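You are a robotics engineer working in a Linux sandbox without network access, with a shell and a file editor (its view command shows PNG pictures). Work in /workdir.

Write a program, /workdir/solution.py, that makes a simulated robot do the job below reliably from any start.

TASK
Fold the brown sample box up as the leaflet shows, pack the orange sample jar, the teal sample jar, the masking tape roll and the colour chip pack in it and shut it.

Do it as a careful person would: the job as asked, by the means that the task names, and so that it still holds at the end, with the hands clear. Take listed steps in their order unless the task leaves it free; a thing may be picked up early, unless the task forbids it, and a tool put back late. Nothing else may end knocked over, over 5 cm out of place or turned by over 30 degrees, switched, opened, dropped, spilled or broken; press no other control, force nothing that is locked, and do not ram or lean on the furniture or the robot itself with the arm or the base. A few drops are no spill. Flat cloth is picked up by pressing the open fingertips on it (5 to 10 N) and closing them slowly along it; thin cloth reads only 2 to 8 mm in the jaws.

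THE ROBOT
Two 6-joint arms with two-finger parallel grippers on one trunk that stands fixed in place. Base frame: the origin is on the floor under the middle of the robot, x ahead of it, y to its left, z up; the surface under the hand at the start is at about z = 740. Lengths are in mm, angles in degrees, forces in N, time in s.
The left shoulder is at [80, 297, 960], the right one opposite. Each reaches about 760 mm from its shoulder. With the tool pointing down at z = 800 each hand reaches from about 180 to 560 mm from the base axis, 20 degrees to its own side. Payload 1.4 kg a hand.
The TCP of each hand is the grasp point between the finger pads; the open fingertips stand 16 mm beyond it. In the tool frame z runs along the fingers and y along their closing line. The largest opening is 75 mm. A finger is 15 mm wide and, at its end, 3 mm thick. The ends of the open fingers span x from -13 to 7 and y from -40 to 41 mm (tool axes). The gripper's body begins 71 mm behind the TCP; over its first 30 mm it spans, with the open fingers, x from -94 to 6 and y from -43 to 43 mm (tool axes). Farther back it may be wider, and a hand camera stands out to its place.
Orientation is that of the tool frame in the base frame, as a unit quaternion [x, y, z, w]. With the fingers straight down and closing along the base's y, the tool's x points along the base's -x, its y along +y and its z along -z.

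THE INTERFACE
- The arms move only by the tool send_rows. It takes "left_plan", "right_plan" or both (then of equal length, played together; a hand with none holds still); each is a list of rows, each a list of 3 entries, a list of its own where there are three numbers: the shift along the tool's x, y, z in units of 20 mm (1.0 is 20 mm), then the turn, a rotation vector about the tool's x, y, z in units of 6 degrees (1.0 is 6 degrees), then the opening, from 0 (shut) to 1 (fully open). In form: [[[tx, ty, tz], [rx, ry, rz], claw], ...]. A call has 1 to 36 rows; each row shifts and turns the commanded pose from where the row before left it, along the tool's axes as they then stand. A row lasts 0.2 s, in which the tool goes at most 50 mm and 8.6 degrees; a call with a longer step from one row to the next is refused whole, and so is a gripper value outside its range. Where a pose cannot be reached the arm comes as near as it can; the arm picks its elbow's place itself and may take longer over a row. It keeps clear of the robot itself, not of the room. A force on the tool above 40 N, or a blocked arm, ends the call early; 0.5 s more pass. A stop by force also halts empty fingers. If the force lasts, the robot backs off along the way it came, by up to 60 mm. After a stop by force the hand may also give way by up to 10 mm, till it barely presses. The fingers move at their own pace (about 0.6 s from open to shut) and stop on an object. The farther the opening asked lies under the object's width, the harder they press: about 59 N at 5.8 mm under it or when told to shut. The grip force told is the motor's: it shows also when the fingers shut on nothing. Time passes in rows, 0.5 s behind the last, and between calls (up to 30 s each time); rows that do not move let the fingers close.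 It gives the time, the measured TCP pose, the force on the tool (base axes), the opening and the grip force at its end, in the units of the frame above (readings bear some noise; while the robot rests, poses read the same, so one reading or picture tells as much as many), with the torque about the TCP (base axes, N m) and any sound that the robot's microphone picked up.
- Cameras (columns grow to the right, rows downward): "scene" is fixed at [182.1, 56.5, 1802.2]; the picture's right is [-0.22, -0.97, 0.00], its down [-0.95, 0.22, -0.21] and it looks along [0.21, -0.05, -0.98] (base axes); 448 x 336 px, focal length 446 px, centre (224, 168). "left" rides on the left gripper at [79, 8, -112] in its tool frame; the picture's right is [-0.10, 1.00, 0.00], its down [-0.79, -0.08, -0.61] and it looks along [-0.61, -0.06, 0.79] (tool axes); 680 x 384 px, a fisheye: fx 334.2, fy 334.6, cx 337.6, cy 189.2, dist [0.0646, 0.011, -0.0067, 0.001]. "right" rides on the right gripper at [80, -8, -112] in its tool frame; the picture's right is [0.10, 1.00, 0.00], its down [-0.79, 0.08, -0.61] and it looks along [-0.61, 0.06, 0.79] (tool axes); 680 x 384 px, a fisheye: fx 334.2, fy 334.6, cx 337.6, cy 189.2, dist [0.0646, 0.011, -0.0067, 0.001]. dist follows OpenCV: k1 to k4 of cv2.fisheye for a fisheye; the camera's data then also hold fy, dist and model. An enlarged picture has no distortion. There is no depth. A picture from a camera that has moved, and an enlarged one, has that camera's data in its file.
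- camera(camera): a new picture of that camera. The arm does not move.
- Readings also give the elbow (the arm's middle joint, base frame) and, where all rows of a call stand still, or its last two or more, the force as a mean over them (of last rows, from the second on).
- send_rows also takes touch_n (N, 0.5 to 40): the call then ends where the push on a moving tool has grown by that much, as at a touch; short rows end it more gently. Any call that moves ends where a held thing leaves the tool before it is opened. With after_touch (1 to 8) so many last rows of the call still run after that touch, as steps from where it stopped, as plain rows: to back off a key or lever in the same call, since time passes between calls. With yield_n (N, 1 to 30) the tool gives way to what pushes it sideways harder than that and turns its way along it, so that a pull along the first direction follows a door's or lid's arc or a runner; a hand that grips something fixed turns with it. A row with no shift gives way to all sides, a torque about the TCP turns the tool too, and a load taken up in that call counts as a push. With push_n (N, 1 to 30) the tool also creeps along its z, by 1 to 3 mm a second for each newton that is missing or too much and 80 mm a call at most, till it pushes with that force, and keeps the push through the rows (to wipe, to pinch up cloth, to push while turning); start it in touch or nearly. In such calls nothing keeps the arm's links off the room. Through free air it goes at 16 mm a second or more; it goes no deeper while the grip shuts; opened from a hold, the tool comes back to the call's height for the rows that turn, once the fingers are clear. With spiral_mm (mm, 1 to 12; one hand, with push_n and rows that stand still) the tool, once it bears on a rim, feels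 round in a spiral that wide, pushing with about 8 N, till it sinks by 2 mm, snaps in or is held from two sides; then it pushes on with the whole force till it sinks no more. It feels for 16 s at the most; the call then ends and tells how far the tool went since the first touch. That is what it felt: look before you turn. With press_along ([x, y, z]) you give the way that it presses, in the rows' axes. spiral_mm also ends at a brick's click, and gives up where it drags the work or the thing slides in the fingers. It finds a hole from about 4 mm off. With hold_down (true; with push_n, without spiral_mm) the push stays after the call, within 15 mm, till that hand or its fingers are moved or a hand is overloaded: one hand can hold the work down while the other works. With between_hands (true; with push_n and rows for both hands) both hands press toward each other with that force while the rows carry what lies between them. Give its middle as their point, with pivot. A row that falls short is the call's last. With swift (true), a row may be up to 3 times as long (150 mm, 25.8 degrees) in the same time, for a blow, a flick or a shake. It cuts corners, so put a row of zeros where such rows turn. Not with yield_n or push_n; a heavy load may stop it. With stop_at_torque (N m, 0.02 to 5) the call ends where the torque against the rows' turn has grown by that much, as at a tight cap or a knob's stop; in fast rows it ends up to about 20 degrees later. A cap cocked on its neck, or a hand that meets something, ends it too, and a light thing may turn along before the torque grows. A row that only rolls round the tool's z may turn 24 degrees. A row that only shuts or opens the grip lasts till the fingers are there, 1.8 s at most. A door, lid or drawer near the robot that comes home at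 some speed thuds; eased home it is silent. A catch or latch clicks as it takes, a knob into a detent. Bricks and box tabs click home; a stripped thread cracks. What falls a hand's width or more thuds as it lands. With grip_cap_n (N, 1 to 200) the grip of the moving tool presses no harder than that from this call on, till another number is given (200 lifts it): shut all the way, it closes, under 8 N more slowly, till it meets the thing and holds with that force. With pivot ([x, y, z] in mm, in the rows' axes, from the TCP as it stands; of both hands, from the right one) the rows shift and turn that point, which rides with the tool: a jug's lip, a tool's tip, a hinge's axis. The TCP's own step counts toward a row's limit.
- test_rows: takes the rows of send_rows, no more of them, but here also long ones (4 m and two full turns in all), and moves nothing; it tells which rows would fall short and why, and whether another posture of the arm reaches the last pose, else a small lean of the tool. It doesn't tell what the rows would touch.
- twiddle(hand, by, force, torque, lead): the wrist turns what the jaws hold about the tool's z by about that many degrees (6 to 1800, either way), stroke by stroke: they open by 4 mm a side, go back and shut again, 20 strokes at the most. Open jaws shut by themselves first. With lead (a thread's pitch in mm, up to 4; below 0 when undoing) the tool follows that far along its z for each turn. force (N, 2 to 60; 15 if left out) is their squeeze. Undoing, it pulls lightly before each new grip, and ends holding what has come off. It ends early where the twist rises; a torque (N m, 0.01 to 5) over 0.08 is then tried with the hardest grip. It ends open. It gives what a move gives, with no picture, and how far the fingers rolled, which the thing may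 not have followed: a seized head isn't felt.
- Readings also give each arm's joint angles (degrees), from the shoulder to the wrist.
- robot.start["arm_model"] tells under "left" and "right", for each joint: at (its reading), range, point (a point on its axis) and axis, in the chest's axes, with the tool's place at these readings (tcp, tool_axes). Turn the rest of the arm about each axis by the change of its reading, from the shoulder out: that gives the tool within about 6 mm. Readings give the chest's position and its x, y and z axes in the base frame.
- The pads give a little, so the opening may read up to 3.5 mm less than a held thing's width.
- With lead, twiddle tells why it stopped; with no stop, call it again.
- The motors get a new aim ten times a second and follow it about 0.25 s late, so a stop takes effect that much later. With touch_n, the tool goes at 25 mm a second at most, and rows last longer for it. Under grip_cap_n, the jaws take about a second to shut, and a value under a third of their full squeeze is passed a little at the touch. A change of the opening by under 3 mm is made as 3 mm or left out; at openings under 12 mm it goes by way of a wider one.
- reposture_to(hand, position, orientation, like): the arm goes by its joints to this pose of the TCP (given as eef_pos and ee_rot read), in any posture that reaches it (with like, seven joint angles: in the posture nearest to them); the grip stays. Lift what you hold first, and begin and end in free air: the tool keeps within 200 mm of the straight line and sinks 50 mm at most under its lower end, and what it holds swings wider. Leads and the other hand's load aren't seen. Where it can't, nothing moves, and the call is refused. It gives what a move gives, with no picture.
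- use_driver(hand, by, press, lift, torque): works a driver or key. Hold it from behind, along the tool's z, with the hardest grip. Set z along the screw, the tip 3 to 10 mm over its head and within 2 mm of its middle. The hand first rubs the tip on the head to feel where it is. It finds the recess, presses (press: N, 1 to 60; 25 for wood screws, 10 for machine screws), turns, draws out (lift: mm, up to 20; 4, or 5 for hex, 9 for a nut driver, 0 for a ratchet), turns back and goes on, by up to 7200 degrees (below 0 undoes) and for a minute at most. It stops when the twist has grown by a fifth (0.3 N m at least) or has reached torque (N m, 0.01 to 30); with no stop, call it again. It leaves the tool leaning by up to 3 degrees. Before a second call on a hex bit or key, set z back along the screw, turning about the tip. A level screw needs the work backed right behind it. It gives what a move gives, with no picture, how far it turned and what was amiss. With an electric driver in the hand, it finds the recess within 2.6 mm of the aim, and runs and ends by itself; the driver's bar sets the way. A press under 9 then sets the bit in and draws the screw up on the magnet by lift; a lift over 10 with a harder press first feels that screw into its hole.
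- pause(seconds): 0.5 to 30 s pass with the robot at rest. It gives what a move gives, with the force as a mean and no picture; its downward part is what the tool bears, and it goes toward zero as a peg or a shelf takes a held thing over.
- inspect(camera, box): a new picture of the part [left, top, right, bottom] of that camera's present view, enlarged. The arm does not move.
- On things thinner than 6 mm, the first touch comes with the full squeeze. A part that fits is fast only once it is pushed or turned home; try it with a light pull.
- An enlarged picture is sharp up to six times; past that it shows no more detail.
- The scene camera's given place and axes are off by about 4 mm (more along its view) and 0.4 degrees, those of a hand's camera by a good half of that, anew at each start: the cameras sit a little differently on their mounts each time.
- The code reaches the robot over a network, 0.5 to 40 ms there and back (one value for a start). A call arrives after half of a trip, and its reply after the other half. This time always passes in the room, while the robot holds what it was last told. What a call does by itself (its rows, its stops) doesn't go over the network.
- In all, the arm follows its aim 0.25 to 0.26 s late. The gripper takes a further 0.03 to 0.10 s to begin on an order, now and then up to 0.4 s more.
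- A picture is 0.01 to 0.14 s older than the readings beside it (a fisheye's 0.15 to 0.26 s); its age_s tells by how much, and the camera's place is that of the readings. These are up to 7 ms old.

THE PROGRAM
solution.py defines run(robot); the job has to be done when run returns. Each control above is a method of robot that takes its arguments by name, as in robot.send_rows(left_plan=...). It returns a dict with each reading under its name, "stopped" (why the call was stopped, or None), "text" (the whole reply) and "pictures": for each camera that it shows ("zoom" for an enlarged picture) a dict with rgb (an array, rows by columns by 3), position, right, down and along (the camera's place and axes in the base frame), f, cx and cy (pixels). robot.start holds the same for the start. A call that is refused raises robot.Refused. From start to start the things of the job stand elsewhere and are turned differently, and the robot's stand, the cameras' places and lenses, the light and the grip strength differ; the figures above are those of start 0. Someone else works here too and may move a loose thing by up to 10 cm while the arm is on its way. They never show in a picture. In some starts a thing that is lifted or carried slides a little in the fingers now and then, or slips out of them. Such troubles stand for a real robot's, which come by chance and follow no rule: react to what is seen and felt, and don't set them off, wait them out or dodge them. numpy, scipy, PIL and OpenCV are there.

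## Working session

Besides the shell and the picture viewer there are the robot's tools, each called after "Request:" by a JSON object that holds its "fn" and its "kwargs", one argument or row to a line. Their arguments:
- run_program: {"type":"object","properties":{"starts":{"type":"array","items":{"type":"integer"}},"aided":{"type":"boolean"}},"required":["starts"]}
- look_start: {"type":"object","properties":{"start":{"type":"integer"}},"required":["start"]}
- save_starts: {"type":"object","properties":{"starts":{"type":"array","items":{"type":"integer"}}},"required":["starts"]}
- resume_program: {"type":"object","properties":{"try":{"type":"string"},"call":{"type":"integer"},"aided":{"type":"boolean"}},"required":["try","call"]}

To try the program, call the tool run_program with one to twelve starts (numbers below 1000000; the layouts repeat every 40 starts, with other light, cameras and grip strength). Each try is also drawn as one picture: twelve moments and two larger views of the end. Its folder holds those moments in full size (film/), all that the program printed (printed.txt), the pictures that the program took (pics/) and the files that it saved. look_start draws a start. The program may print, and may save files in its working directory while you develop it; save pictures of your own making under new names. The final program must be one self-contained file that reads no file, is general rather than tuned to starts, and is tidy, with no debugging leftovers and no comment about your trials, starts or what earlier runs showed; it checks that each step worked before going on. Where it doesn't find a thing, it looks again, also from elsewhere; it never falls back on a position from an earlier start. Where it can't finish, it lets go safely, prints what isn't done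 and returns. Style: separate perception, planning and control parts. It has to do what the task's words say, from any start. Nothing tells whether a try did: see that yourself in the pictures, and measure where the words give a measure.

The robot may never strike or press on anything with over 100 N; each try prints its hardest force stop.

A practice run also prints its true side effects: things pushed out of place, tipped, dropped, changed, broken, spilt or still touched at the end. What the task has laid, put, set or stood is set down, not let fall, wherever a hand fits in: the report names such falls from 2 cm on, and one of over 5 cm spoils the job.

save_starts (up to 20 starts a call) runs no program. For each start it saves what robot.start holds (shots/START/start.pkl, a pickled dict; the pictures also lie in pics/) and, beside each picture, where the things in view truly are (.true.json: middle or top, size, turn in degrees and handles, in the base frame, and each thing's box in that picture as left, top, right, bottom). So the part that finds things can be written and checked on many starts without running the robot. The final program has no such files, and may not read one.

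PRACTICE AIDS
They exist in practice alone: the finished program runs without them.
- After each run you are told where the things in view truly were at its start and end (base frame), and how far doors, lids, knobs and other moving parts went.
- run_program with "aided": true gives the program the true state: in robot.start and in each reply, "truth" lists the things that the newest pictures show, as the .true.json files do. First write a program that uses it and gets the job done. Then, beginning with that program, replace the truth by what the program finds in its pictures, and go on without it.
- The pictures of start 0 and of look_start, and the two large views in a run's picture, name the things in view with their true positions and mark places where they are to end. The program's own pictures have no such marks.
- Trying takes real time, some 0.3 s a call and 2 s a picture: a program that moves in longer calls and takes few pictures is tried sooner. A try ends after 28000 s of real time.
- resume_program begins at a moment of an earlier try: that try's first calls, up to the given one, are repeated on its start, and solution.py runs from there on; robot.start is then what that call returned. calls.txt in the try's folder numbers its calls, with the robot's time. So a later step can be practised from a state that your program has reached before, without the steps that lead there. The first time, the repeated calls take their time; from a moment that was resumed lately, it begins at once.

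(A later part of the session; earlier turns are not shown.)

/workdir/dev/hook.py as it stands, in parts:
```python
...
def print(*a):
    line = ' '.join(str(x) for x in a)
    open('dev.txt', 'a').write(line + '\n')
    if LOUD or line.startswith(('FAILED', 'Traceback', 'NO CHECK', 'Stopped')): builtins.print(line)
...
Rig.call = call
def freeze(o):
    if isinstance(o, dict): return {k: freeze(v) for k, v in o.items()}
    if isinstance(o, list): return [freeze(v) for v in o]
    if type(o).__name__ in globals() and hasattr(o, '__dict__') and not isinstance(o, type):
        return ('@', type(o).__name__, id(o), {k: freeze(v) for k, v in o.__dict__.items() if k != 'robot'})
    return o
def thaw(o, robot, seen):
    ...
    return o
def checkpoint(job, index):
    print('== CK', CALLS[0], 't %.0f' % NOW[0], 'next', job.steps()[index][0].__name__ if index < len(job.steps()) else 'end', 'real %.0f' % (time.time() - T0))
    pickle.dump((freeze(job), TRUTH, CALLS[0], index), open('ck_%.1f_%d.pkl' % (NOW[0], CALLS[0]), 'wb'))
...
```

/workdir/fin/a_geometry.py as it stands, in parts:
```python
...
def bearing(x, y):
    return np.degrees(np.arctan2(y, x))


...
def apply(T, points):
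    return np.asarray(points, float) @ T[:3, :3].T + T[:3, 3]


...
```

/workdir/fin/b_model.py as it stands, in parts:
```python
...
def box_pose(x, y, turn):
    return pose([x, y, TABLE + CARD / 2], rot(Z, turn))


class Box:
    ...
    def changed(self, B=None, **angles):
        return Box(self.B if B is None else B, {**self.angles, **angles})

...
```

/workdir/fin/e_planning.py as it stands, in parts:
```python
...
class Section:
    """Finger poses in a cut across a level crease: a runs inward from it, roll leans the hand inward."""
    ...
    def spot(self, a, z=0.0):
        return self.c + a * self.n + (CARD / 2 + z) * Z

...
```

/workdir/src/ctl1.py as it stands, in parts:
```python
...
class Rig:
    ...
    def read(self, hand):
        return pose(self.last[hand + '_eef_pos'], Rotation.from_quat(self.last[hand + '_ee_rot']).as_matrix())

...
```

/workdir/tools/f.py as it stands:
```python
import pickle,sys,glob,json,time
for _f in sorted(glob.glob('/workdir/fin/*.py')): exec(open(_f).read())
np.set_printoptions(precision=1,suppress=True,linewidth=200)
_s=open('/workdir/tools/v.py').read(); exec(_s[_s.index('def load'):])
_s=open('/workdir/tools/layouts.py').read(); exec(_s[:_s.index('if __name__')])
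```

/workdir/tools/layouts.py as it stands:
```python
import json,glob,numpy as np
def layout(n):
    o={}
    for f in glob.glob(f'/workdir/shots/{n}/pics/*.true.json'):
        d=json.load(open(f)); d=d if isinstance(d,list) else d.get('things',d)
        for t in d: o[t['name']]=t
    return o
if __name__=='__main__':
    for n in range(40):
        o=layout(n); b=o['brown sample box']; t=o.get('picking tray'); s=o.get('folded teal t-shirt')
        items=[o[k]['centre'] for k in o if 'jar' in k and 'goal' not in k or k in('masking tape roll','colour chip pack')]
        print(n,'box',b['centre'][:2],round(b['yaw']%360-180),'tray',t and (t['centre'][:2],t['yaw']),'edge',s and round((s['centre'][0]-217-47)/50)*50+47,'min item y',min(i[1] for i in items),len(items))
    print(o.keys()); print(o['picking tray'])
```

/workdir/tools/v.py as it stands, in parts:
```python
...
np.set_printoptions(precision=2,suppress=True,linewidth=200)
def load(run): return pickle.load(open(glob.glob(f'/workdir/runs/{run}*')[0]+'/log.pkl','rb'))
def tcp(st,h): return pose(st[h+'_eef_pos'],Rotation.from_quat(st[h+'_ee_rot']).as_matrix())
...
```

Request:
{"fn": "run_program", "kwargs": {
  "starts": [4,8,2],
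  "aided": true
}}

```text
start 4: the program ran to its end; ended at 498 s after 223 calls; force stops 0; side effects: none; picture: runs/064_start4/film.png
truly, at the start (base frame, mm): brown sample box middle [468.0, -188.0, 741.0], turned 176.0 degrees; orange sample jar middle [374.0, 219.0, 759.0], turned -95.0 degrees; brown sample box inside top [468.0, -189.0, 743.0], turned 176.0 degrees; teal sample jar middle [368.0, 144.0, 759.0], turned -95.0 degrees; masking tape roll middle [464.0, 210.0, 753.0], turned 175.0 degrees; colour chip pack middle [457.0, 134.0, 753.0], turned -95.0 degrees; brown sample box right front ear middle [358.0, -68.0, 741.0], turned to -0.0 degrees (shut 90.0, open 0.0); picking tray middle [419.0, 177.0, 747.0], turned -95.0 degrees; brown sample box right side middle [350.0, -180.0, 741.0], turned to 0.0 degrees (shut 90.0, open 0.0); brown sample box front wall middle [476.0, -75.0, 741.0], turned to -0.0 degrees (shut 90.0, open 0.0); brown sample box wall top middle [478.0, -45.0, 741.0], turned to -0.0 degrees (shut 90.0, open 0.0); brown sample box right back ear middle [343.0, -292.0, 741.0], turned to 0.0 degrees (shut 90.0, open 0.0); brown sample box inner wall middle [480.0, -15.0, 741.0], turned to -0.0 degrees (shut 90.0, open 0.0); folded teal t-shirt middle [464.0, 428.0, 792.0], turned -90.0 degrees; folded teal t-shirt middle [477.0, 427.0, 771.0], turned -89.0 degrees; brown sample box back wall middle [461.0, -301.0, 741.0], turned to -0.0 degrees (shut 90.0, open 0.0)
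truly, at the end (base frame, mm): brown sample box middle [427.0, -204.0, 742.0], turned -179.0 degrees; orange sample jar middle [374.0, 219.0, 759.0], turned -95.0 degrees; brown sample box inside top [427.0, -206.0, 743.0], turned -179.0 degrees; teal sample jar middle [368.0, 144.0, 759.0], turned -95.0 degrees; masking tape roll middle [464.0, 210.0, 753.0], turned 175.0 degrees; colour chip pack middle [457.0, 134.0, 753.0], turned -95.0 degrees; brown sample box right back ear middle [331.0, -319.0, 768.0], turned to -13.6 degrees (shut 90.0, open 0.0); brown sample box back wall middle [430.0, -318.0, 742.0], turned to 0.0 degrees (shut 90.0, open 0.0); brown sample box right side middle [335.0, -207.0, 768.0], turned to 88.5 degrees (shut 90.0, open 0.0); brown sample box left back ear middle [529.0, -314.0, 768.0], turned to -13.0 degrees (shut 90.0, open 0.0); brown sample box lid middle [433.0, -426.0, 742.0], turned to -0.1 degrees (shut 90.0, open 0.0); brown sample box right lid wing middle [325.0, -432.0, 742.0], turned to 0.3 degrees (shut 90.0, open 0.0); brown sample box left side middle [520.0, -202.0, 768.0], turned to 87.1 degrees (shut 90.0, open 0.0); brown sample box left lid wing middle [540.0, -426.0, 742.0], turned to 0.1 degrees (shut 90.0, open 0.0); brown sample box right front ear middle [325.0, -95.0, 768.0], turned to -13.3 degrees (shut 90.0, open 0.0); brown sample box front wall middle [424.0, -91.0, 742.0], turned to 0.1 degrees (shut 90.0, open 0.0)
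truly, parts that move: brown sample box right front ear turns from 90 (shut) to 0 (open) degrees: -0 at the start, -28.5 to 0.7 on the way, -13.3 at the end; brown sample box right side turns from 90 (shut) to 0 (open) degrees: 0 at the start, 0 to 148.4 on the way, 88.5 at the end; brown sample box front wall turns from 90 (shut) to 0 (open) degrees: -0 at the start, -0 to 1 on the way, 0.1 at the end; brown sample box wall top turns from 90 (shut) to 0 (open) degrees: -0 at the start, -0 to -0 on the way, -0 at the end; brown sample box right back ear turns from 90 (shut) to 0 (open) degrees: 0 at the start, -29 to 0.8 on the way, -13.6 at the end; brown sample box inner wall turns from 90 (shut) to 0 (open) degrees: -0 at the start, -0 to -0 on the way, -0 at the end; brown sample box back wall turns from 90 (shut) to 0 (open) degrees: -0 at the start, -1.3 to 0.2 on the way, 0 at the end; brown sample box right lid wing turns from 90 (shut) to 0 (open) degrees: 0 at the start, 0 to 0.3 on the way, 0.3 at the end
FAILED in fold_sides the near panel would not stay up

start 8: the program ran to its end; ended at 673 s after 313 calls; force stops 1, the hardest at 40 N; side effects: none; picture: runs/064_start8/film.png
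truly, at the start (base frame, mm): brown sample box middle [350.0, -208.0, 741.0], turned -154.0 degrees; orange sample jar middle [316.0, 169.0, 759.0], turned -79.0 degrees; brown sample box inside top [351.0, -209.0, 743.0], turned -154.0 degrees; teal sample jar middle [330.0, 94.0, 759.0], turned -79.0 degrees; masking tape roll middle [404.0, 184.0, 753.0], turned -169.0 degrees; colour chip pack middle [419.0, 109.0, 753.0], turned -79.0 degrees; brown sample box wall top middle [287.0, -79.0, 741.0], turned to 0.0 degrees (shut 90.0, open 0.0); brown sample box inner wall middle [275.0, -53.0, 741.0], turned to 0.0 degrees (shut 90.0, open 0.0); brown sample box front wall middle [300.0, -106.0, 741.0], turned to -0.0 degrees (shut 90.0, open 0.0); picking tray middle [370.0, 141.0, 747.0], turned -79.0 degrees; brown sample box right front ear middle [195.0, -158.0, 741.0], turned to -0.0 degrees (shut 90.0, open 0.0); brown sample box left front ear middle [407.0, -55.0, 741.0], turned to -0.0 degrees (shut 90.0, open 0.0); brown sample box right side middle [244.0, -260.0, 741.0], turned to 0.0 degrees (shut 90.0, open 0.0); brown sample box left side middle [456.0, -156.0, 741.0], turned to 0.0 degrees (shut 90.0, open 0.0); folded teal t-shirt middle [414.0, 378.0, 792.0], turned -90.0 degrees; folded teal t-shirt middle [427.0, 377.0, 771.0], turned -89.0 degrees
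truly, at the end (base frame, mm): brown sample box middle [371.0, -216.0, 742.0], turned -159.0 degrees; orange sample jar middle [316.0, 169.0, 759.0], turned -79.0 degrees; brown sample box inside top [371.0, -217.0, 743.0], turned -159.0 degrees; teal sample jar middle [330.0, 94.0, 759.0], turned -79.0 degrees; masking tape roll middle [404.0, 184.0, 753.0], turned -169.0 degrees; colour chip pack middle [419.0, 109.0, 753.0], turned -79.0 degrees; brown sample box left front ear middle [400.0, -114.0, 770.0], turned to 87.4 degrees (shut 90.0, open 0.0); brown sample box inner wall middle [309.0, -56.0, 750.0], turned to 18.4 degrees (shut 90.0, open 0.0); brown sample box wall top middle [319.0, -82.0, 742.0], turned to -0.3 degrees (shut 90.0, open 0.0); brown sample box front wall middle [330.0, -110.0, 742.0], turned to 0.2 degrees (shut 90.0, open 0.0); brown sample box right front ear middle [281.0, -159.0, 769.0], turned to 86.0 degrees (shut 90.0, open 0.0); brown sample box left side middle [457.0, -182.0, 768.0], turned to 87.0 degrees (shut 90.0, open 0.0); brown sample box right side middle [285.0, -249.0, 768.0], turned to 88.2 degrees (shut 90.0, open 0.0); folded teal t-shirt middle [414.0, 378.0, 792.0], turned -90.0 degrees; picking tray middle [370.0, 141.0, 747.0], turned -79.0 degrees; folded teal t-shirt middle [427.0, 377.0, 771.0], turned -89.0 degrees
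truly, parts that move: brown sample box wall top turns from 90 (shut) to 0 (open) degrees: 0 at the start, -0.3 to 3.8 on the way, -0.3 at the end; brown sample box inner wall turns from 90 (shut) to 0 (open) degrees: 0 at the start, 0 to 40.5 on the way, 18.4 at the end; brown sample box front wall turns from 90 (shut) to 0 (open) degrees: -0 at the start, -0.3 to 0.6 on the way, 0.2 at the end; brown sample box right front ear turns from 90 (shut) to 0 (open) degrees: -0 at the start, -28.4 to 144.7 on the way, 86 at the end; brown sample box left front ear turns from 90 (shut) to 0 (open) degrees: -0 at the start, -22.7 to 146.8 on the way, 87.4 at the end; brown sample box right side turns from 90 (shut) to 0 (open) degrees: 0 at the start, 0 to 148 on the way, 88.2 at the end; brown sample box left side turns from 90 (shut) to 0 (open) degrees: 0 at the start, 0 to 146 on the way, 87 at the end; brown sample box right back ear turns from 90 (shut) to 0 (open) degrees: 0 at the start, -28.6 to 0.2 on the way, -10.7 at the end
FAILED in fold_ears the box could not be made out

start 2: the program ran to its end; ended at 500 s after 234 calls; force stops 1, the hardest at 40 N; side effects: none; picture: runs/064_start2/film.png
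truly, at the start (base frame, mm): brown sample box middle [454.0, -108.0, 741.0], turned 174.0 degrees; orange sample jar middle [427.0, 251.0, 759.0], turned -94.0 degrees; brown sample box inside top [453.0, -110.0, 743.0], turned 174.0 degrees; teal sample jar middle [422.0, 175.0, 759.0], turned -94.0 degrees; masking tape roll middle [517.0, 242.0, 753.0], turned 176.0 degrees; colour chip pack middle [512.0, 167.0, 753.0], turned -94.0 degrees; brown sample box right side middle [336.0, -95.0, 741.0], turned to 0.0 degrees (shut 90.0, open 0.0); brown sample box right front ear middle [348.0, 16.0, 741.0], turned to -0.0 degrees (shut 90.0, open 0.0); brown sample box right back ear middle [324.0, -207.0, 741.0], turned to 0.0 degrees (shut 90.0, open 0.0); picking tray middle [473.0, 209.0, 747.0], turned -94.0 degrees; brown sample box front wall middle [466.0, 5.0, 741.0], turned to -0.0 degrees (shut 90.0, open 0.0); brown sample box wall top middle [469.0, 34.0, 741.0], turned to -0.0 degrees (shut 90.0, open 0.0); brown sample box inner wall middle [472.0, 64.0, 741.0], turned to -0.0 degrees (shut 90.0, open 0.0); brown sample box back wall middle [442.0, -221.0, 741.0], turned to -0.0 degrees (shut 90.0, open 0.0); brown sample box right lid wing middle [323.0, -320.0, 741.0], turned to 0.0 degrees (shut 90.0, open 0.0); folded teal t-shirt middle [514.0, 478.0, 792.0], turned -90.0 degrees
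truly, at the end (base frame, mm): brown sample box middle [425.0, -147.0, 742.0], turned 178.0 degrees; orange sample jar middle [427.0, 251.0, 759.0], turned -94.0 degrees; brown sample box inside top [425.0, -149.0, 743.0], turned 178.0 degrees; teal sample jar middle [422.0, 175.0, 759.0], turned -94.0 degrees; masking tape roll middle [517.0, 242.0, 753.0], turned 176.0 degrees; colour chip pack middle [512.0, 167.0, 753.0], turned -94.0 degrees; brown sample box right back ear middle [324.0, -256.0, 768.0], turned to -6.7 degrees (shut 90.0, open 0.0); brown sample box right side middle [331.0, -144.0, 768.0], turned to 85.3 degrees (shut 90.0, open 0.0); brown sample box back wall middle [421.0, -260.0, 742.0], turned to 0.0 degrees (shut 90.0, open 0.0); brown sample box right lid wing middle [310.0, -368.0, 742.0], turned to 0.3 degrees (shut 90.0, open 0.0); brown sample box lid middle [418.0, -368.0, 742.0], turned to -0.0 degrees (shut 90.0, open 0.0); brown sample box left back ear middle [521.0, -262.0, 768.0], turned to -12.5 degrees (shut 90.0, open 0.0); brown sample box left side middle [518.0, -150.0, 768.0], turned to 86.3 degrees (shut 90.0, open 0.0); brown sample box right front ear middle [331.0, -32.0, 768.0], turned to -6.7 degrees (shut 90.0, open 0.0); brown sample box lid flap middle [415.0, -472.0, 742.0], turned to 0.0 degrees (shut 90.0, open 0.0); brown sample box left lid wing middle [525.0, -375.0, 742.0], turned to 0.4 degrees (shut 90.0, open 0.0)
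truly, parts that move: brown sample box right side turns from 90 (shut) to 0 (open) degrees: 0 at the start, 0 to 143.4 on the way, 85.3 at the end; brown sample box right front ear turns from 90 (shut) to 0 (open) degrees: -0 at the start, -20.1 to 0.9 on the way, -6.7 at the end; brown sample box right back ear turns from 90 (shut) to 0 (open) degrees: 0 at the start, -20.1 to 1 on the way, -6.7 at the end; brown sample box front wall turns from 90 (shut) to 0 (open) degrees: -0 at the start, -0 to 0.4 on the way, 0 at the end; brown sample box wall top turns from 90 (shut) to 0 (open) degrees: -0 at the start, -0 to -0 on the way, -0 at the end; brown sample box inner wall turns from 90 (shut) to 0 (open) degrees: -0 at the start, -0 to -0 on the way, -0 at the end; brown sample box back wall turns from 90 (shut) to 0 (open) degrees: -0 at the start, -0.3 to 0.7 on the way, 0 at the end; brown sample box right lid wing turns from 90 (shut) to 0 (open) degrees: 0 at the start, 0 to 0.3 on the way, 0.3 at the end
FAILED in fold_sides the near panel would not stay up
```

```bash
cd /workdir; for s in 4 8 2; do echo "--- $s"; grep -v " flat" runs/064_start$s/dev.txt | cut -c1-170; done
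```

```text
--- 4
11 cal right 5 [-0.2 -0.3  0.7 -0.2 -0.5  3.7  0.   3.1  0.5 -0.1  0.   0.1] err [-3.3  1.2 -0.1]
table edge 245.0 right -585.0 tray [422.8 176.1] [197.4 175.6] [419.0, 177.0, 747.0]
13-23 drag [ 410. -200.    5.] room 27 cost 0 
25  see 0.91  [ 414. -197.    1.] err [-6.8  3.1 -0.3]  
40 cal right 12 [ 0.  -0.2  0.7 -0.2 -0.7  3.4 -0.3  3.8  1.6 -0.2  0.   0.1] err [-3.7  2.8 -0.2]
59 cal left 9 [ 0.2  0.7 -0.   0.7  1.6 -2.1  0.4  3.1  0.4 -0.2  0.2  0.2] err [-2.8  2.6 -0.5]
62  see 0.95  [ 418. -197.    1.] err [-2.9  3.2 -0.2]  
== CK 63 t 162 next fold_sides real 145
63-79 crease far room 20 cost 0 
81  see 0.98  [ 418. -199.    1.] err [-3.2  2.1 -0.4] far 19/19(0.7) ffe 0/0(0.9) fbe 1/0(0.9) sh 0.97
81-98 stand far 148 room 19 cost 0 
100  see 0.91  [ 419. -196.    2.] err [-5.6  5.   0.9] far 87/88(0.3) ffe -13/-13(0.5) fbe -12/-13(1.2) sh 0.84
   !! 114 stopped in row 11 (right hand): the held thing left the tool
100-117 crease near room 12 cost 0 
119  see 0.76  [ 423. -199.    2.] err [-2.3  1.7  0.7] near 11/12(0.5) nfe -0/0(0.7) nbe 1/1(0.8) sh 0.62
119-132 crease near room 11 cost 0 
134  see 0.79  [ 423. -200.    2.] err [-2.8  1.4  0. ] near 28/29(0.4) nfe 0/0(0.5) nbe 1/1(0.6) sh 0.72
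134-153 stand near 148 room 21 cost 7 
155  see 0.96  [ 420. -201.    2.] err [-3.   2.9  0.5] near 67/68(0.2) nfe -0/0(0.4) nbe 0/0(0.3) sh 0.97
155-171 overfold near 148 room 17 cost 0 
173  see 0.89  [ 420. -202.    2.] err [-4.5  2.   0.8] near 84/83(0.3) nfe 1/0(0.7) nbe 0/0(12.0) sh 0.95
173-187 overfold near 152 room 16 cost 0 
189  see 0.87  [ 421. -202.    2.] err [-4.9  1.9  0.7] near 84/84(0.2) nfe 1/1(0.7) nbe 1/1(0.4) sh 0.89
189-205 overfold near 156 room 16 cost 0 
207  see 0.89  [ 422. -202.    2.] err [-3.9  2.   0.7] near 85/86(0.3) nfe -8/-7(0.3) nbe -2/-7(4.6) sh 0.94
207-221 overfold near 160 room 15 cost 0 
223  see 0.87  [ 423. -202.    2.] err [-4.2  1.9  0.7] near 88/88(0.3) nfe -14/-13(0.4) nbe -4/-14(9.3) sh 0.93
FAILED in fold_sides the near panel would not stay up
--- 8
   !! 8 right hand out of reach, approached as far as the arm can: row 6 (row 6: the arm would meet the robot's body; short by 6.0 mm and 2.0 degrees)
12 cal right 5 [ 0.4 -0.4  0.6 -1.2  1.2  1.4  0.5  3.1 -0.2 -0.3  0.1  0. ] err [ 4.3 -1.3  0.1]
table edge 195.0 right -640.0 tray [371. 138.] [181.2 211.9] [370.0, 141.0, 747.0]
14-23 drag [ 390. -210.   10.] room 38 cost 0 
25  see 0.83  [ 385. -210.   21.] err [ 4.7 -2.2  0.2]  
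25-36 drag [ 390. -210.   10.] room 38 cost 0 
38  see 0.83  [ 385. -210.   21.] err [ 5.  -2.1  0.2]  
38-47 drag [ 390. -210.   10.] room 38 cost 0 
49  see 0.82  [ 385. -210.   21.] err [ 4.4 -2.2  0.2]  
49-58 drag [ 390. -210.   10.] room 38 cost 0 
60  see 0.82  [ 386. -210.   21.] err [ 4.7 -2.   0.1]  
75 cal right 12 [ 0.2  0.1  0.3 -1.2  0.9  1.1  0.5  2.5 -1.  -0.4 -0.  -0. ] err [ 4.2 -1.8  0. ]
92 cal left 8 [-0.1  0.9 -0.4 -0.   1.   3.5 -1.1 -0.7  2.1 -0.3 -0.1 -0. ] err [ 4.5 -2.3  0.1]
95  see 0.86  [ 384. -208.   21.] err [ 3.  -0.1  0.3]  
== CK 96 t 207 next fold_sides real 204
   !! 105 stopped in row 11 (right hand): the force on the tool passed its limit at 40 N (the readings are from after the stop)
96-108 crease far room 28 cost 0 STOPPED
110  see 0.88  [ 385. -213.   21.] err [ 4.7 -3.9  0.1] far 5/6(0.6) ffe -0/0(0.9) fbe 1/0(0.8) sh 0.95
110-127 crease far room 28 cost 0 
129  see 0.84  [ 385. -213.   21.] err [ 5.1 -3.8  0.5] far 25/25(0.8) ffe -0/0(1.0) fbe 1/0(1.1) sh 0.86
129-150 stand far 148 room 17 cost 0 
152  see 0.83  [ 379. -215.   22.] err [ 3.4 -2.6 -0.1] far 87/87(0.5) ffe -10/-10(0.5) fbe -11/-10(0.6) sh 0.70
152-166 crease near room 16 cost 0 
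   !! 167 right hand out of reach, approached as far as the arm can: row 20 (row 20: the arm would meet the robot's body; short by 3.0 mm and 4.0 degrees)
169  see 0.81  [ 380. -215.   22.] err [ 6.5 -1.1  0.4] near 2/0(0.8) nfe 4/1(2.6) nbe -2/0(1.0) sh 0.93
   !! 179 stopped in row 11 (right hand): the held thing left the tool
169-182 crease near room 16 cost 0 
   !! 183 right hand out of reach, approached as far as the arm can: row 18 (row 18: the arm would meet the robot's body; short by 4.0 mm and 4.0 degrees)
185  see 0.73  [ 383. -214.   22.] err [ 6.4 -1.6  0.1] near 5/5(0.7) nfe 4/1(3.0) nbe -1/0(0.9) sh 0.61
185-199 crease near room 16 cost 0 
   !! 200 right hand out of reach, approached as far as the arm can: row 19 (row 19: the arm would meet the robot's body; short by 4.0 mm and 4.0 degrees)
202  see 0.70  [ 385. -213.   22.] err [ 6.2 -1.3  0.3] near 23/24(0.5) nfe 5/1(1.8) nbe 3/0(1.0) sh 0.52
202  seeW 0.70  [ 385. -213.   22.] err [ 6.2 -1.3  0.3] near 23/24(0.5) nfe 5/1(1.8) nbe 3/0(1.0) sh 0.52
   !! 212 stopped in row 12 (right hand): the held thing left the tool
202-219 stand near 148 room 23 cost 7 
221  see 0.70  [ 379. -210.   23.] err [ 4.6 -1.   0.6] near 65/70(0.4) nfe 4/0(0.8) nbe 4/0(0.8) sh 0.63
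221  seeW 0.70  [ 379. -210.   23.] err [ 4.6 -1.   0.6] near 65/70(0.4) nfe 4/0(0.9) nbe 4/0(0.8) sh 0.63
221-235 overfold near 148 room 22 cost 0 
237  see 0.61  [ 379. -208.   23.] err [3.4 0.4 0.9] near 84/84(0.3) nfe -3/-3(0.4) nbe -3/-3(0.4) sh 0.69
237  seeW 0.61  [ 379. -208.   23.] err [3.4 0.4 0.9] near 84/84(0.3) nfe -3/-3(0.4) nbe -3/-3(0.4) sh 0.69
237-251 overfold near 152 room 20 cost 0 
253  see 0.66  [ 382. -207.   23.] err [5.  0.9 0.6] near 87/88(0.6) nfe -10/-10(0.7) nbe -11/-11(0.6) sh 0.54
253  seeW 0.66  [ 382. -207.   23.] err [5.  0.9 0.6] near 87/88(0.6) nfe -10/-10(0.7) nbe -11/-11(0.6) sh 0.54
== CK 254 t 529 next fold_ears real 528
254-266 crease inner room 16 cost 0 
268  see 0.67  [ 382. -207.   22.] err [5.3 2.2 0.2] inner 18/18(1.6) sh 0.62
268  seeW 0.67  [ 382. -207.   22.] err [5.3 2.2 0.2] inner 18/18(1.6) sh 0.62
268-283 ear near front ear 146 room 2 cost 2 
285  see 0.75  [ 389. -207.   20.] err [ 4.9 -0.3  0.4] nfe 83/86(1.2) near 87/88(0.3) nbe -10/-11(0.6) sh 0.29
287  see 0.66  [ 389. -205.   21.] err [4.5 1.7 0.8] nfe 86/86(1.3) near 87/88(0.5) nbe -11/-11(0.6) sh 0.21
287  seeW 0.66  [ 389. -205.   21.] err [4.5 1.7 0.8] nfe 86/86(1.3) near 87/88(0.5) nbe -11/-11(0.6) sh 0.21
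291  see 0.71  [ 386. -209.   21.] err [ 2.4 -2.1  0.5] nfe 83/86(0.7) near 89/88(0.3) nbe -11/-11(0.5) sh 0.52
291-303 ear far front ear 146 room 12 cost 0 
305  see 0.74  [ 376. -216.   21.] err [5.3 0.5 0.3] ffe 89/87(11.6) far 89/87(0.6) fbe -10/-10(0.7) sh 0.75
307  see 0.68  [ 374. -214.   22.] err [2.6 2.  0.6] ffe 118/87(11.7) far 88/87(0.6) fbe -12/-10(0.5) sh 0.29
307  seeW 0.68  [ 374. -214.   22.] err [2.6 2.  0.6] ffe 118/87(11.7) far 88/87(0.6) fbe -12/-10(0.5) sh 0.29
311  see 0.78  [ 374. -218.   21.] err [ 3.3 -1.9  0.4] ffe 87/87(1.3) far 88/87(0.6) fbe -12/-10(0.7) sh 0.36
313  see 0.65  [ 378. -216.   21.] err [ 6.6 -0.5  0.1] ffe 65/87(10.8) far 87/87(0.4) fbe -10/-10(1.0) sh 0.39
313  seeW 0.65  [ 378. -216.   21.] err [ 6.6 -0.5  0.1] ffe 65/87(10.8) far 87/87(0.4) fbe -10/-10(1.0) sh 0.39
FAILED in fold_ears the box could not be made out
--- 2
11 cal right 5 [ 0.7 -0.2  0.6 -0.6  1.9 -1.   0.1  2.8 -0.9  0.3  0.  -0. ] err [-1.6 -0.8  0.2]
table edge 300.0 right -535.0 tray [468.6 207.4] [200.5 177.8] [473.0, 209.0, 747.0]
13-22 drag [ 410. -160.    5.] room 24 cost 0 
24  see 0.89  [ 416. -153.   -2.] err [-0.1 -4.   0.6]  
39 cal right 12 [ 0.2 -0.5  1.1 -0.5  1.7 -1.1  0.8  3.2  0.7 -0.  -0.1 -0.2] err [-2.3 -3.   0.3]
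58 cal left 9 [-0.7  0.9 -0.3  2.2  0.5  0.8  0.4  0.2  0.1 -0.1  0.  -0. ] err [-4.4 -1.2  0.5]
61  see 0.90  [ 415. -152.   -3.] err [-1.  -3.2  0.4]  
== CK 62 t 156 next fold_sides real 135
62-76 crease far room 13 cost 0 
78  see 0.93  [ 416. -152.   -3.] err [ 0.  -3.  -0.9] far 18/18(0.6) ffe 1/0(0.9) fbe -0/0(0.9) sh 0.97
78-99 stand far 148 room 11 cost 0 
101  see 0.78  [ 414. -154.   -2.] err [-4.2 -4.9 -0.4] far 86/88(0.4) ffe -13/-12(1.0) fbe -12/-13(1.1) sh 0.73
   !! 113 stopped in row 1 (right hand): the force on the tool passed its limit at 40 N (the readings are from after the stop)
101-116 crease near room 9 cost 0 STOPPED
118  see 0.72  [ 421. -154.   -3.] err [-0.3 -4.5  0.1] near -2/1(1.4) nfe 1/0(1.2) nbe 2/1(2.0) sh 0.45
118-133 crease near room 7 cost 0 
135  see 0.87  [ 422. -155.   -3.] err [ 0.2 -6.2 -0.6] near 19/19(0.5) nfe 1/0(0.7) nbe 1/1(0.6) sh 0.94
135-155 stand near 148 room 15 cost 7 
157  see 0.96  [ 412. -151.   -2.] err [-0.9 -4.6 -0.7] near 70/70(0.2) nfe 0/0(0.3) nbe 0/1(0.3) sh 0.92
157-173 overfold near 148 room 13 cost 0 
175  see 0.91  [ 415. -152.   -2.] err [ 0.4 -4.5 -0. ] near 82/82(0.3) nfe -0/-0(0.5) nbe -1/-0(0.4) sh 0.87
175-193 overfold near 152 room 11 cost 0 
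195  see 0.93  [ 419. -153.   -2.] err [-0.2 -4.6 -0.8] near 84/84(0.3) nfe 1/1(0.5) nbe 1/1(0.5) sh 0.87
195-212 overfold near 156 room 11 cost 0 
214  see 0.90  [ 419. -153.   -2.] err [-1.5 -5.9  0.2] near 85/85(0.4) nfe -4/-4(0.4) nbe -3/-4(2.1) sh 0.96
214-232 overfold near 160 room 10 cost 0 
234  see 0.94  [ 425. -153.   -2.] err [-0.1 -6.1 -0.3] near 84/85(0.3) nfe -7/-7(0.4) nbe -7/-7(0.4) sh 0.89
FAILED in fold_sides the near panel would not stay up
```

```bash
cd /workdir && cat >> tools/f.py <<'E'
_h=open('/workdir/dev/hook.py').read(); exec(_h[_h.index('def freeze'):_h.index('def checkpoint')])
def rdir(run,start): return glob.glob(f'/workdir/runs/{run}_*{start}')[0] if start is not None else glob.glob(f'/workdir/runs/{run}_*')[0]
def logs(run,start=None): return {r['n']:r for r in pickle.load(open(rdir(run,start)+'/log.pkl','rb'))}
def fits(run,start=None):
    out=[]; view=None
    for f in pickle.load(open(rdir(run,start)+'/fits.pkl','rb')):
        view=thaw(f['view'],None,{}) or view
        out.append(dict(f,view=view,args=thaw(f['args'],None,{}),fit=thaw(f['fit'],None,{})))
    return out
def ckjob(run,start=None,i=-1):
    f=sorted(glob.glob(rdir(run,start)+'/ck_*.pkl'),key=lambda f:float(f.split('ck_')[1].split('_')[0]))[i]
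    return thaw(pickle.load(open(f,'rb'))[0],None,{})
def trace(run,start,a,b,name,hand='right',along=0):
    L=logs(run,start); box=[f for f in fits(run,start) if f['n']<=a][-1]['fit'].box; box=box.changed(box_pose(*box.place))
    cut=Section(box,name,along,1)
    for n in range(a+1,b+1):
        r=L[n]; x=r['arms'][hand]; o=''
        if x['force'] is None: continue
        for T in (x['at'],x['goal']):
            inner=np.sign(T[:3,1]@cut.n); t=apply(T,[0,inner*x['width']/2,16])-cut.spot(0)
            o+=' a%6.1f z%6.1f k%5.1f roll%6.1f yaw%5.1f |'%(t@cut.n,t[2],t@cut.k,bearing(-T[2,2],-T[:3,2]@cut.n),np.degrees(np.arcsin(T[:3,1]@cut.k)))
        F=np.array(x['force']); g=re.search(hand+r'_finger_force: ([\d.]+)',r['text'])[1]
        print(n,r['control'][:5],o,'w%5.1f g%5s'%(x['width'],g),'F n%4.0f k%4.0f z%4.0f'%(F@cut.n,F@cut.k,F[2]),'STOP'*('stopped in' in r['text']))
E
cat > tmp/q.py <<'E'
exec(open('/workdir/tools/f.py').read())
print('4 far ok'); trace('064',4,63,79,'far')
print('4 near slip'); trace('064',4,100,117,'near')
print('8 far stop'); trace('064',8,96,108,'far')
print('2 near stop'); trace('064',2,101,116,'near')
print('8 near nothing'); trace('064',8,152,166,'near')
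E
python3 tmp/q.py
```

```text
4 far ok
64 send_  a   8.0 z  11.7 k -2.4 roll  -2.9 yaw  0.3 | a   6.8 z  12.0 k  0.0 roll  -2.5 yaw  0.0 | w 68.0 g  0.0 F n   0 k   1 z   2 
65 send_  a   9.3 z   7.8 k -0.1 roll  -2.9 yaw -0.2 | a   6.8 z  12.0 k  0.0 roll  -2.5 yaw  0.0 | w 68.0 g  0.1 F n  -3 k  -1 z  -0 
66 send_  a   9.4 z   8.3 k  0.4 roll  -3.0 yaw -0.0 | a   6.8 z  12.0 k  0.0 roll  -2.5 yaw  0.0 | w 68.0 g  0.2 F n  -3 k  -1 z  -0 
67 send_  a   9.5 z   8.7 k -0.5 roll  -3.0 yaw -0.0 | a   6.8 z  12.0 k  0.0 roll  -2.5 yaw  0.0 | w 68.0 g  0.1 F n   0 k   1 z  -2 
68 send_  a   6.3 z  11.0 k -0.3 roll  -2.5 yaw -0.0 | a   6.8 z  12.0 k  0.0 roll  -2.5 yaw  0.0 | w 68.0 g  0.0 F n   2 k   1 z  -2 
69 send_  a   5.9 z  11.4 k -0.2 roll  -2.5 yaw -0.0 | a   6.8 z  12.0 k  0.0 roll  -2.5 yaw  0.0 | w 68.0 g  0.0 F n   1 k  -1 z  -2 
70 send_  a   7.0 z   5.3 k -0.1 roll  -2.4 yaw -0.0 | a   6.8 z   3.0 k  0.0 roll  -2.5 yaw  0.0 | w 68.0 g  0.1 F n  -2 k  -2 z   2 
71 send_  a   5.6 z   4.9 k -0.6 roll  -2.1 yaw -0.0 | a   6.8 z   3.0 k  0.0 roll  -2.5 yaw  0.0 | w 68.0 g  0.0 F n   5 k   1 z   1 
72 send_  a   6.4 z   4.9 k -0.5 roll  -2.3 yaw -0.0 | a   6.8 z   3.0 k  0.0 roll  -2.5 yaw  0.0 | w 68.0 g  0.1 F n   9 k   2 z   2 
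73 send_  a   6.5 z   3.5 k -1.0 roll  -2.6 yaw -0.0 | a   6.8 z   3.0 k  0.0 roll  -2.5 yaw  0.0 | w 68.0 g  0.0 F n   7 k   2 z   2 
74 send_  a   9.1 z  -3.3 k -2.5 roll  -2.9 yaw -0.0 | a   6.7 z  -0.0 k  0.0 roll  -2.5 yaw  0.0 | w 67.9 g  0.0 F n   1 k   1 z  17 
75 send_  a   9.4 z  -3.4 k -3.1 roll  -3.0 yaw  0.1 | a   6.0 z   0.4 k -0.0 roll  -2.5 yaw  0.0 | w 67.9 g  0.1 F n   6 k   1 z  18 
76 send_  a   0.1 z  -4.1 k -3.3 roll  -3.0 yaw  0.1 | a  -2.6 z  -0.0 k -0.0 roll  -2.5 yaw  0.0 | w 50.8 g 11.4 F n   3 k   1 z  18 
77 send_  a   3.9 z  -1.7 k -2.4 roll  41.0 yaw -0.6 | a  -3.7 z   1.0 k  0.0 roll  41.0 yaw -0.0 | w 47.8 g 12.0 F n   3 k  -0 z  22 
78 pause  a   3.6 z  -1.6 k -2.4 roll  41.1 yaw -0.6 | a  -3.7 z   1.0 k  0.0 roll  41.0 yaw -0.0 | w 47.8 g 11.5 F n   3 k  -0 z  22 
79 send_  a   5.5 z  51.2 k -2.8 roll   0.7 yaw  0.1 | a   6.9 z  50.0 k  0.0 roll   0.0 yaw -0.0 | w 74.8 g  0.0 F n   8 k   3 z   0 
4 near slip
101 send_  a   3.7 z   7.5 k  0.2 roll  -1.6 yaw -0.2 | a   6.8 z  12.0 k  0.0 roll  -2.5 yaw  0.0 | w 68.0 g  0.0 F n   0 k  -1 z   2 
102 send_  a   3.9 z   7.7 k -0.8 roll  -1.9 yaw -0.2 | a   6.8 z  12.0 k  0.0 roll  -2.5 yaw  0.0 | w 68.0 g  0.0 F n   3 k   1 z  -2 
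103 send_  a   9.2 z  12.8 k  0.7 roll  -2.9 yaw -0.0 | a   6.8 z  12.0 k  0.0 roll  -2.5 yaw  0.0 | w 68.0 g  0.0 F n  -1 k  -0 z  -4 
104 send_  a   6.2 z  12.1 k  0.3 roll  -2.4 yaw  0.5 | a   6.8 z  12.0 k  0.0 roll  -2.5 yaw  0.0 | w 68.0 g  0.0 F n   1 k   1 z  -1 
105 send_  a   6.0 z  12.1 k  0.7 roll  -2.4 yaw  0.5 | a   6.8 z  12.0 k  0.0 roll  -2.5 yaw  0.0 | w 68.0 g  0.0 F n   2 k  -0 z  -2 
106 send_  a   2.0 z  -0.8 k -0.4 roll  -1.4 yaw  0.4 | a   6.8 z   3.0 k  0.0 roll  -2.5 yaw  0.0 | w 68.0 g  0.0 F n  -0 k  -0 z   3 
107 send_  a   8.3 z   0.7 k  0.3 roll  -2.6 yaw  0.1 | a   6.8 z   3.0 k  0.0 roll  -2.5 yaw  0.0 | w 68.0 g  0.0 F n   3 k  -0 z  -2 
108 send_  a   9.1 z   2.9 k  0.8 roll  -2.9 yaw  0.1 | a   6.8 z   3.0 k  0.0 roll  -2.5 yaw  0.0 | w 68.0 g  0.1 F n   3 k  -0 z  -3 
109 send_  a   7.8 z   4.2 k  0.8 roll  -2.8 yaw  0.1 | a   6.8 z   3.0 k  0.0 roll  -2.5 yaw  0.0 | w 68.0 g  0.0 F n   3 k   1 z  -3 
110 send_  a   4.8 z   1.0 k -0.7 roll  -2.1 yaw -0.1 | a   6.8 z   3.0 k  0.0 roll  -2.5 yaw  0.0 | w 68.0 g  0.0 F n   1 k   1 z   2 
111 send_  a   1.1 z  -2.5 k -1.2 roll  -1.5 yaw  0.2 | a   6.7 z  -0.0 k -0.0 roll  -2.5 yaw  0.0 | w 67.9 g  0.1 F n  -2 k  -0 z  22 
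112 send_  a   2.2 z  -2.0 k -1.6 roll  -1.7 yaw  0.1 | a   5.9 z   0.4 k -0.0 roll  -2.5 yaw  0.0 | w 67.7 g  0.1 F n  -3 k  -2 z  22 
113 send_  a  -3.0 z  -2.3 k -1.7 roll  -2.4 yaw -0.0 | a  -2.8 z  -0.0 k -0.0 roll  -2.5 yaw  0.0 | w 50.4 g  9.2 F n  -2 k  -1 z  19 
114 send_  a  -4.9 z   2.6 k -1.9 roll  32.2 yaw -0.1 | a  -4.0 z   1.3 k -0.0 roll  41.0 yaw  0.0 | w 46.9 g  7.1 F n   3 k   0 z   3 STOP
115 send_  a  -3.1 z  -0.1 k -3.1 roll  40.7 yaw -0.7 | a  -4.7 z   1.9 k -0.0 roll  41.0 yaw  0.0 | w 45.2 g  0.1 F n  -1 k   1 z  14 
116 pause  a  -4.0 z  -1.2 k -3.1 roll  41.1 yaw -0.7 | a  -4.8 z   2.0 k -0.0 roll  41.0 yaw  0.0 | w 44.9 g  0.1 F n  -2 k   1 z  16 
117 send_  a   4.6 z  46.5 k -2.5 roll  -0.0 yaw -0.4 | a   6.9 z  50.0 k -0.0 roll   0.0 yaw  0.0 | w 74.9 g  0.1 F n   3 k  -0 z  -0 
8 far stop
97 send_  a   7.3 z  13.4 k -1.8 roll  -2.5 yaw  0.4 | a   6.8 z  12.0 k -0.0 roll  -2.5 yaw -0.0 | w 68.0 g  0.1 F n  -1 k  -1 z   1 
98 send_  a   6.1 z  12.1 k  0.1 roll  -2.5 yaw  0.1 | a   6.8 z  12.0 k -0.0 roll  -2.5 yaw -0.0 | w 68.0 g  0.0 F n   6 k   0 z   1 
99 send_  a   3.5 z  13.6 k  0.0 roll  -2.1 yaw -0.0 | a   6.8 z  12.0 k -0.0 roll  -2.5 yaw -0.0 | w 68.0 g  0.1 F n   6 k   1 z   2 
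100 send_  a   2.3 z   8.6 k  0.5 roll  -1.8 yaw -0.0 | a   6.8 z   3.0 k -0.0 roll  -2.5 yaw -0.0 | w 68.0 g  0.2 F n  -0 k  -1 z   2 
101 send_  a   6.4 z   2.4 k  0.3 roll  -2.5 yaw -0.0 | a   6.8 z   3.0 k -0.0 roll  -2.5 yaw -0.0 | w 68.0 g  0.1 F n   0 k  -0 z   1 
102 send_  a   8.8 z  -4.0 k -2.7 roll  -2.9 yaw -0.0 | a   6.7 z  -0.0 k  0.0 roll  -2.5 yaw -0.0 | w 67.8 g  0.1 F n   2 k  -0 z  17 
103 send_  a   9.3 z  -3.9 k -2.2 roll  -3.2 yaw -0.0 | a   5.9 z   0.4 k -0.0 roll  -2.5 yaw -0.0 | w 67.8 g  0.0 F n   4 k  -2 z  18 
104 send_  a  -0.7 z  -4.6 k -2.7 roll  -3.2 yaw -0.2 | a  -3.0 z  -0.0 k -0.0 roll  -2.5 yaw -0.0 | w 50.0 g  7.2 F n   1 k  -0 z  18 
105 send_  a  -4.6 z   0.3 k -3.6 roll  25.7 yaw -0.4 | a  -4.6 z   1.8 k -0.0 roll  41.0 yaw -0.0 | w 45.5 g  0.1 F n   1 k   0 z   1 STOP
106 send_  a  -4.7 z   0.5 k -3.5 roll  25.7 yaw -0.4 | a  -4.6 z   0.3 k -3.6 roll  25.7 yaw -0.4 | w 45.5 g  0.2 F n   1 k  -0 z   1 
107 send_  a  -2.0 z   0.4 k -3.5 roll  26.4 yaw -0.1 | a   4.3 z  -4.0 k -3.6 roll  25.7 yaw -0.4 | w 65.2 g  0.0 F n  -1 k   1 z   0 
108 send_  a  26.9 z  57.0 k -2.6 roll  23.4 yaw -0.1 | a  21.8 z  62.0 k -3.0 roll  25.7 yaw -0.4 | w 65.5 g  0.0 F n  -3 k   0 z  -1 
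2 near stop
102 send_  a   2.9 z   9.3 k -3.8 roll  -1.9 yaw  0.0 | a   7.0 z  12.0 k  0.0 roll  -2.5 yaw  0.0 | w 68.6 g  0.0 F n   1 k  -0 z   2 
103 send_  a   5.1 z  10.4 k -1.9 roll  -2.2 yaw -0.0 | a   7.0 z  12.0 k  0.0 roll  -2.5 yaw  0.0 | w 68.6 g  0.0 F n  -0 k  -1 z  -4 
104 send_  a   8.3 z  12.6 k  0.7 roll  -2.6 yaw  0.1 | a   7.0 z  12.0 k  0.0 roll  -2.5 yaw  0.0 | w 68.6 g  0.0 F n   0 k  -1 z  -2 
105 send_  a   8.5 z  12.6 k  0.5 roll  -2.6 yaw  0.1 | a   7.0 z  12.0 k  0.0 roll  -2.5 yaw  0.0 | w 68.6 g  0.0 F n   2 k   1 z  -3 
106 send_  a   7.4 z   1.7 k  0.6 roll  -2.2 yaw -0.0 | a   7.0 z   3.0 k  0.0 roll  -2.5 yaw  0.0 | w 68.6 g  0.0 F n   1 k  -1 z   1 
107 send_  a   7.0 z   0.4 k -0.3 roll  -2.3 yaw -0.0 | a   7.0 z   3.0 k  0.0 roll  -2.5 yaw  0.0 | w 68.6 g  0.0 F n   3 k   2 z  -2 
108 send_  a   6.3 z   1.8 k -0.5 roll  -2.5 yaw -0.0 | a   7.0 z   3.0 k  0.0 roll  -2.5 yaw  0.0 | w 68.6 g  0.1 F n   3 k   3 z  -2 
109 send_  a   5.9 z   2.6 k -2.3 roll  -2.0 yaw  0.1 | a   7.0 z   3.0 k  0.0 roll  -2.5 yaw  0.0 | w 68.6 g  0.1 F n   0 k   1 z  -3 
110 send_  a   7.5 z   3.3 k  0.6 roll  -2.5 yaw -0.0 | a   7.0 z   3.0 k  0.0 roll  -2.5 yaw  0.0 | w 68.6 g  0.0 F n   3 k   3 z  -2 
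111 send_  a   2.8 z  -2.3 k  0.6 roll  -1.3 yaw  0.1 | a   7.0 z   0.0 k  0.0 roll  -2.5 yaw  0.0 | w 68.6 g  0.2 F n  -1 k   1 z  20 
112 send_  a   3.3 z  -2.1 k  0.5 roll  -1.5 yaw  0.1 | a   6.3 z   0.4 k  0.0 roll  -2.5 yaw  0.0 | w 68.6 g  0.1 F n  -2 k   1 z  18 
113 send_  a  -1.0 z  -0.7 k  0.5 roll  -2.6 yaw  0.1 | a  -3.2 z  -0.0 k -0.0 roll  -2.5 yaw  0.0 | w 49.6 g  5.4 F n  -1 k   0 z   4 STOP
114 send_  a  -0.9 z  -0.6 k  0.5 roll  -2.6 yaw  0.1 | a  -1.0 z  -0.7 k  0.5 roll  -2.6 yaw  0.1 | w 49.6 g  5.5 F n  -1 k  -1 z   3 
115 send_  a   8.7 z  -0.1 k  0.2 roll  -2.5 yaw  0.1 | a   9.0 z  -0.3 k  0.5 roll  -2.6 yaw  0.1 | w 69.7 g  0.1 F n   0 k   1 z   1 
116 send_  a   9.8 z  68.4 k  1.0 roll  -3.0 yaw -0.1 | a   7.2 z  69.7 k  0.1 roll  -2.6 yaw  0.1 | w 69.7 g  0.0 F n  -0 k   0 z  -2 
8 near nothing
153 send_  a  -2.9 z  14.3 k  1.2 roll   0.7 yaw -0.2 | a   7.0 z  12.0 k  0.0 roll  -2.5 yaw  0.0 | w 68.5 g  0.0 F n   1 k   0 z   2 
154 send_  a   7.4 z  13.1 k -0.8 roll  -2.4 yaw  0.6 | a   7.0 z  12.0 k  0.0 roll  -2.5 yaw  0.0 | w 68.5 g  0.1 F n   1 k   1 z   2 
155 send_  a  -2.4 z  12.3 k  3.4 roll  -0.2 yaw  0.6 | a   7.0 z  12.0 k  0.0 roll  -2.5 yaw  0.0 | w 68.5 g  0.1 F n  -1 k   1 z  -0 
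156 send_  a  -4.5 z   6.1 k  3.9 roll   0.4 yaw  0.4 | a   7.0 z   3.0 k  0.0 roll  -2.5 yaw  0.0 | w 68.5 g  0.1 F n  -0 k   1 z   2 
157 send_  a   8.1 z   3.7 k -0.8 roll  -2.6 yaw  0.6 | a   7.0 z   3.0 k  0.0 roll  -2.5 yaw  0.0 | w 68.5 g  0.2 F n  -1 k  -0 z   3 
158 send_  a   8.1 z   3.3 k -1.0 roll  -2.8 yaw  0.1 | a   7.0 z   3.0 k  0.0 roll  -2.5 yaw  0.0 | w 68.5 g  0.0 F n   1 k  -0 z  -0 
159 send_  a -11.1 z   2.1 k  6.4 roll   1.6 yaw -0.4 | a   7.0 z   3.0 k  0.0 roll  -2.5 yaw  0.0 | w 68.5 g  0.1 F n  -0 k   0 z  -1 
160 send_  a   5.6 z   3.7 k  1.0 roll  -1.8 yaw  0.3 | a   7.0 z   3.0 k  0.0 roll  -2.5 yaw  0.0 | w 68.5 g  0.1 F n  -2 k   0 z   1 
161 send_  a -11.4 z  -2.1 k -4.0 roll   2.2 yaw  0.1 | a   7.0 z   0.0 k  0.0 roll  -2.5 yaw  0.0 | w 68.5 g  0.0 F n   0 k   1 z  12 
162 send_  a -10.1 z  -2.0 k -3.6 roll   2.1 yaw  0.1 | a   6.3 z   0.4 k  0.0 roll  -2.5 yaw  0.0 | w 68.5 g  0.1 F n  -0 k   0 z  12 
163 send_  a -15.7 z  -1.7 k -5.7 roll   1.0 yaw -0.0 | a  -3.6 z  -0.0 k  0.0 roll  -2.5 yaw  0.0 | w 48.8 g  0.1 F n   1 k   0 z   8 
164 send_  a -13.4 z  -1.4 k -4.7 roll  43.5 yaw -1.6 | a  -4.8 z   2.0 k -0.0 roll  41.0 yaw  0.0 | w 44.8 g  0.1 F n  -3 k  -1 z  11 
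165 pause  a -13.5 z  -1.3 k -4.7 roll  43.6 yaw -2.0 | a  -4.8 z   2.0 k -0.0 roll  41.0 yaw  0.0 | w 44.8 g  0.1 F n  -3 k  -1 z  11 
166 send_  a   0.1 z  54.7 k -1.1 roll   2.7 yaw  0.3 | a   6.9 z  50.0 k -0.0 roll   0.0 yaw  0.0 | w 74.8 g  0.1 F n   2 k   0 z  -1 
```

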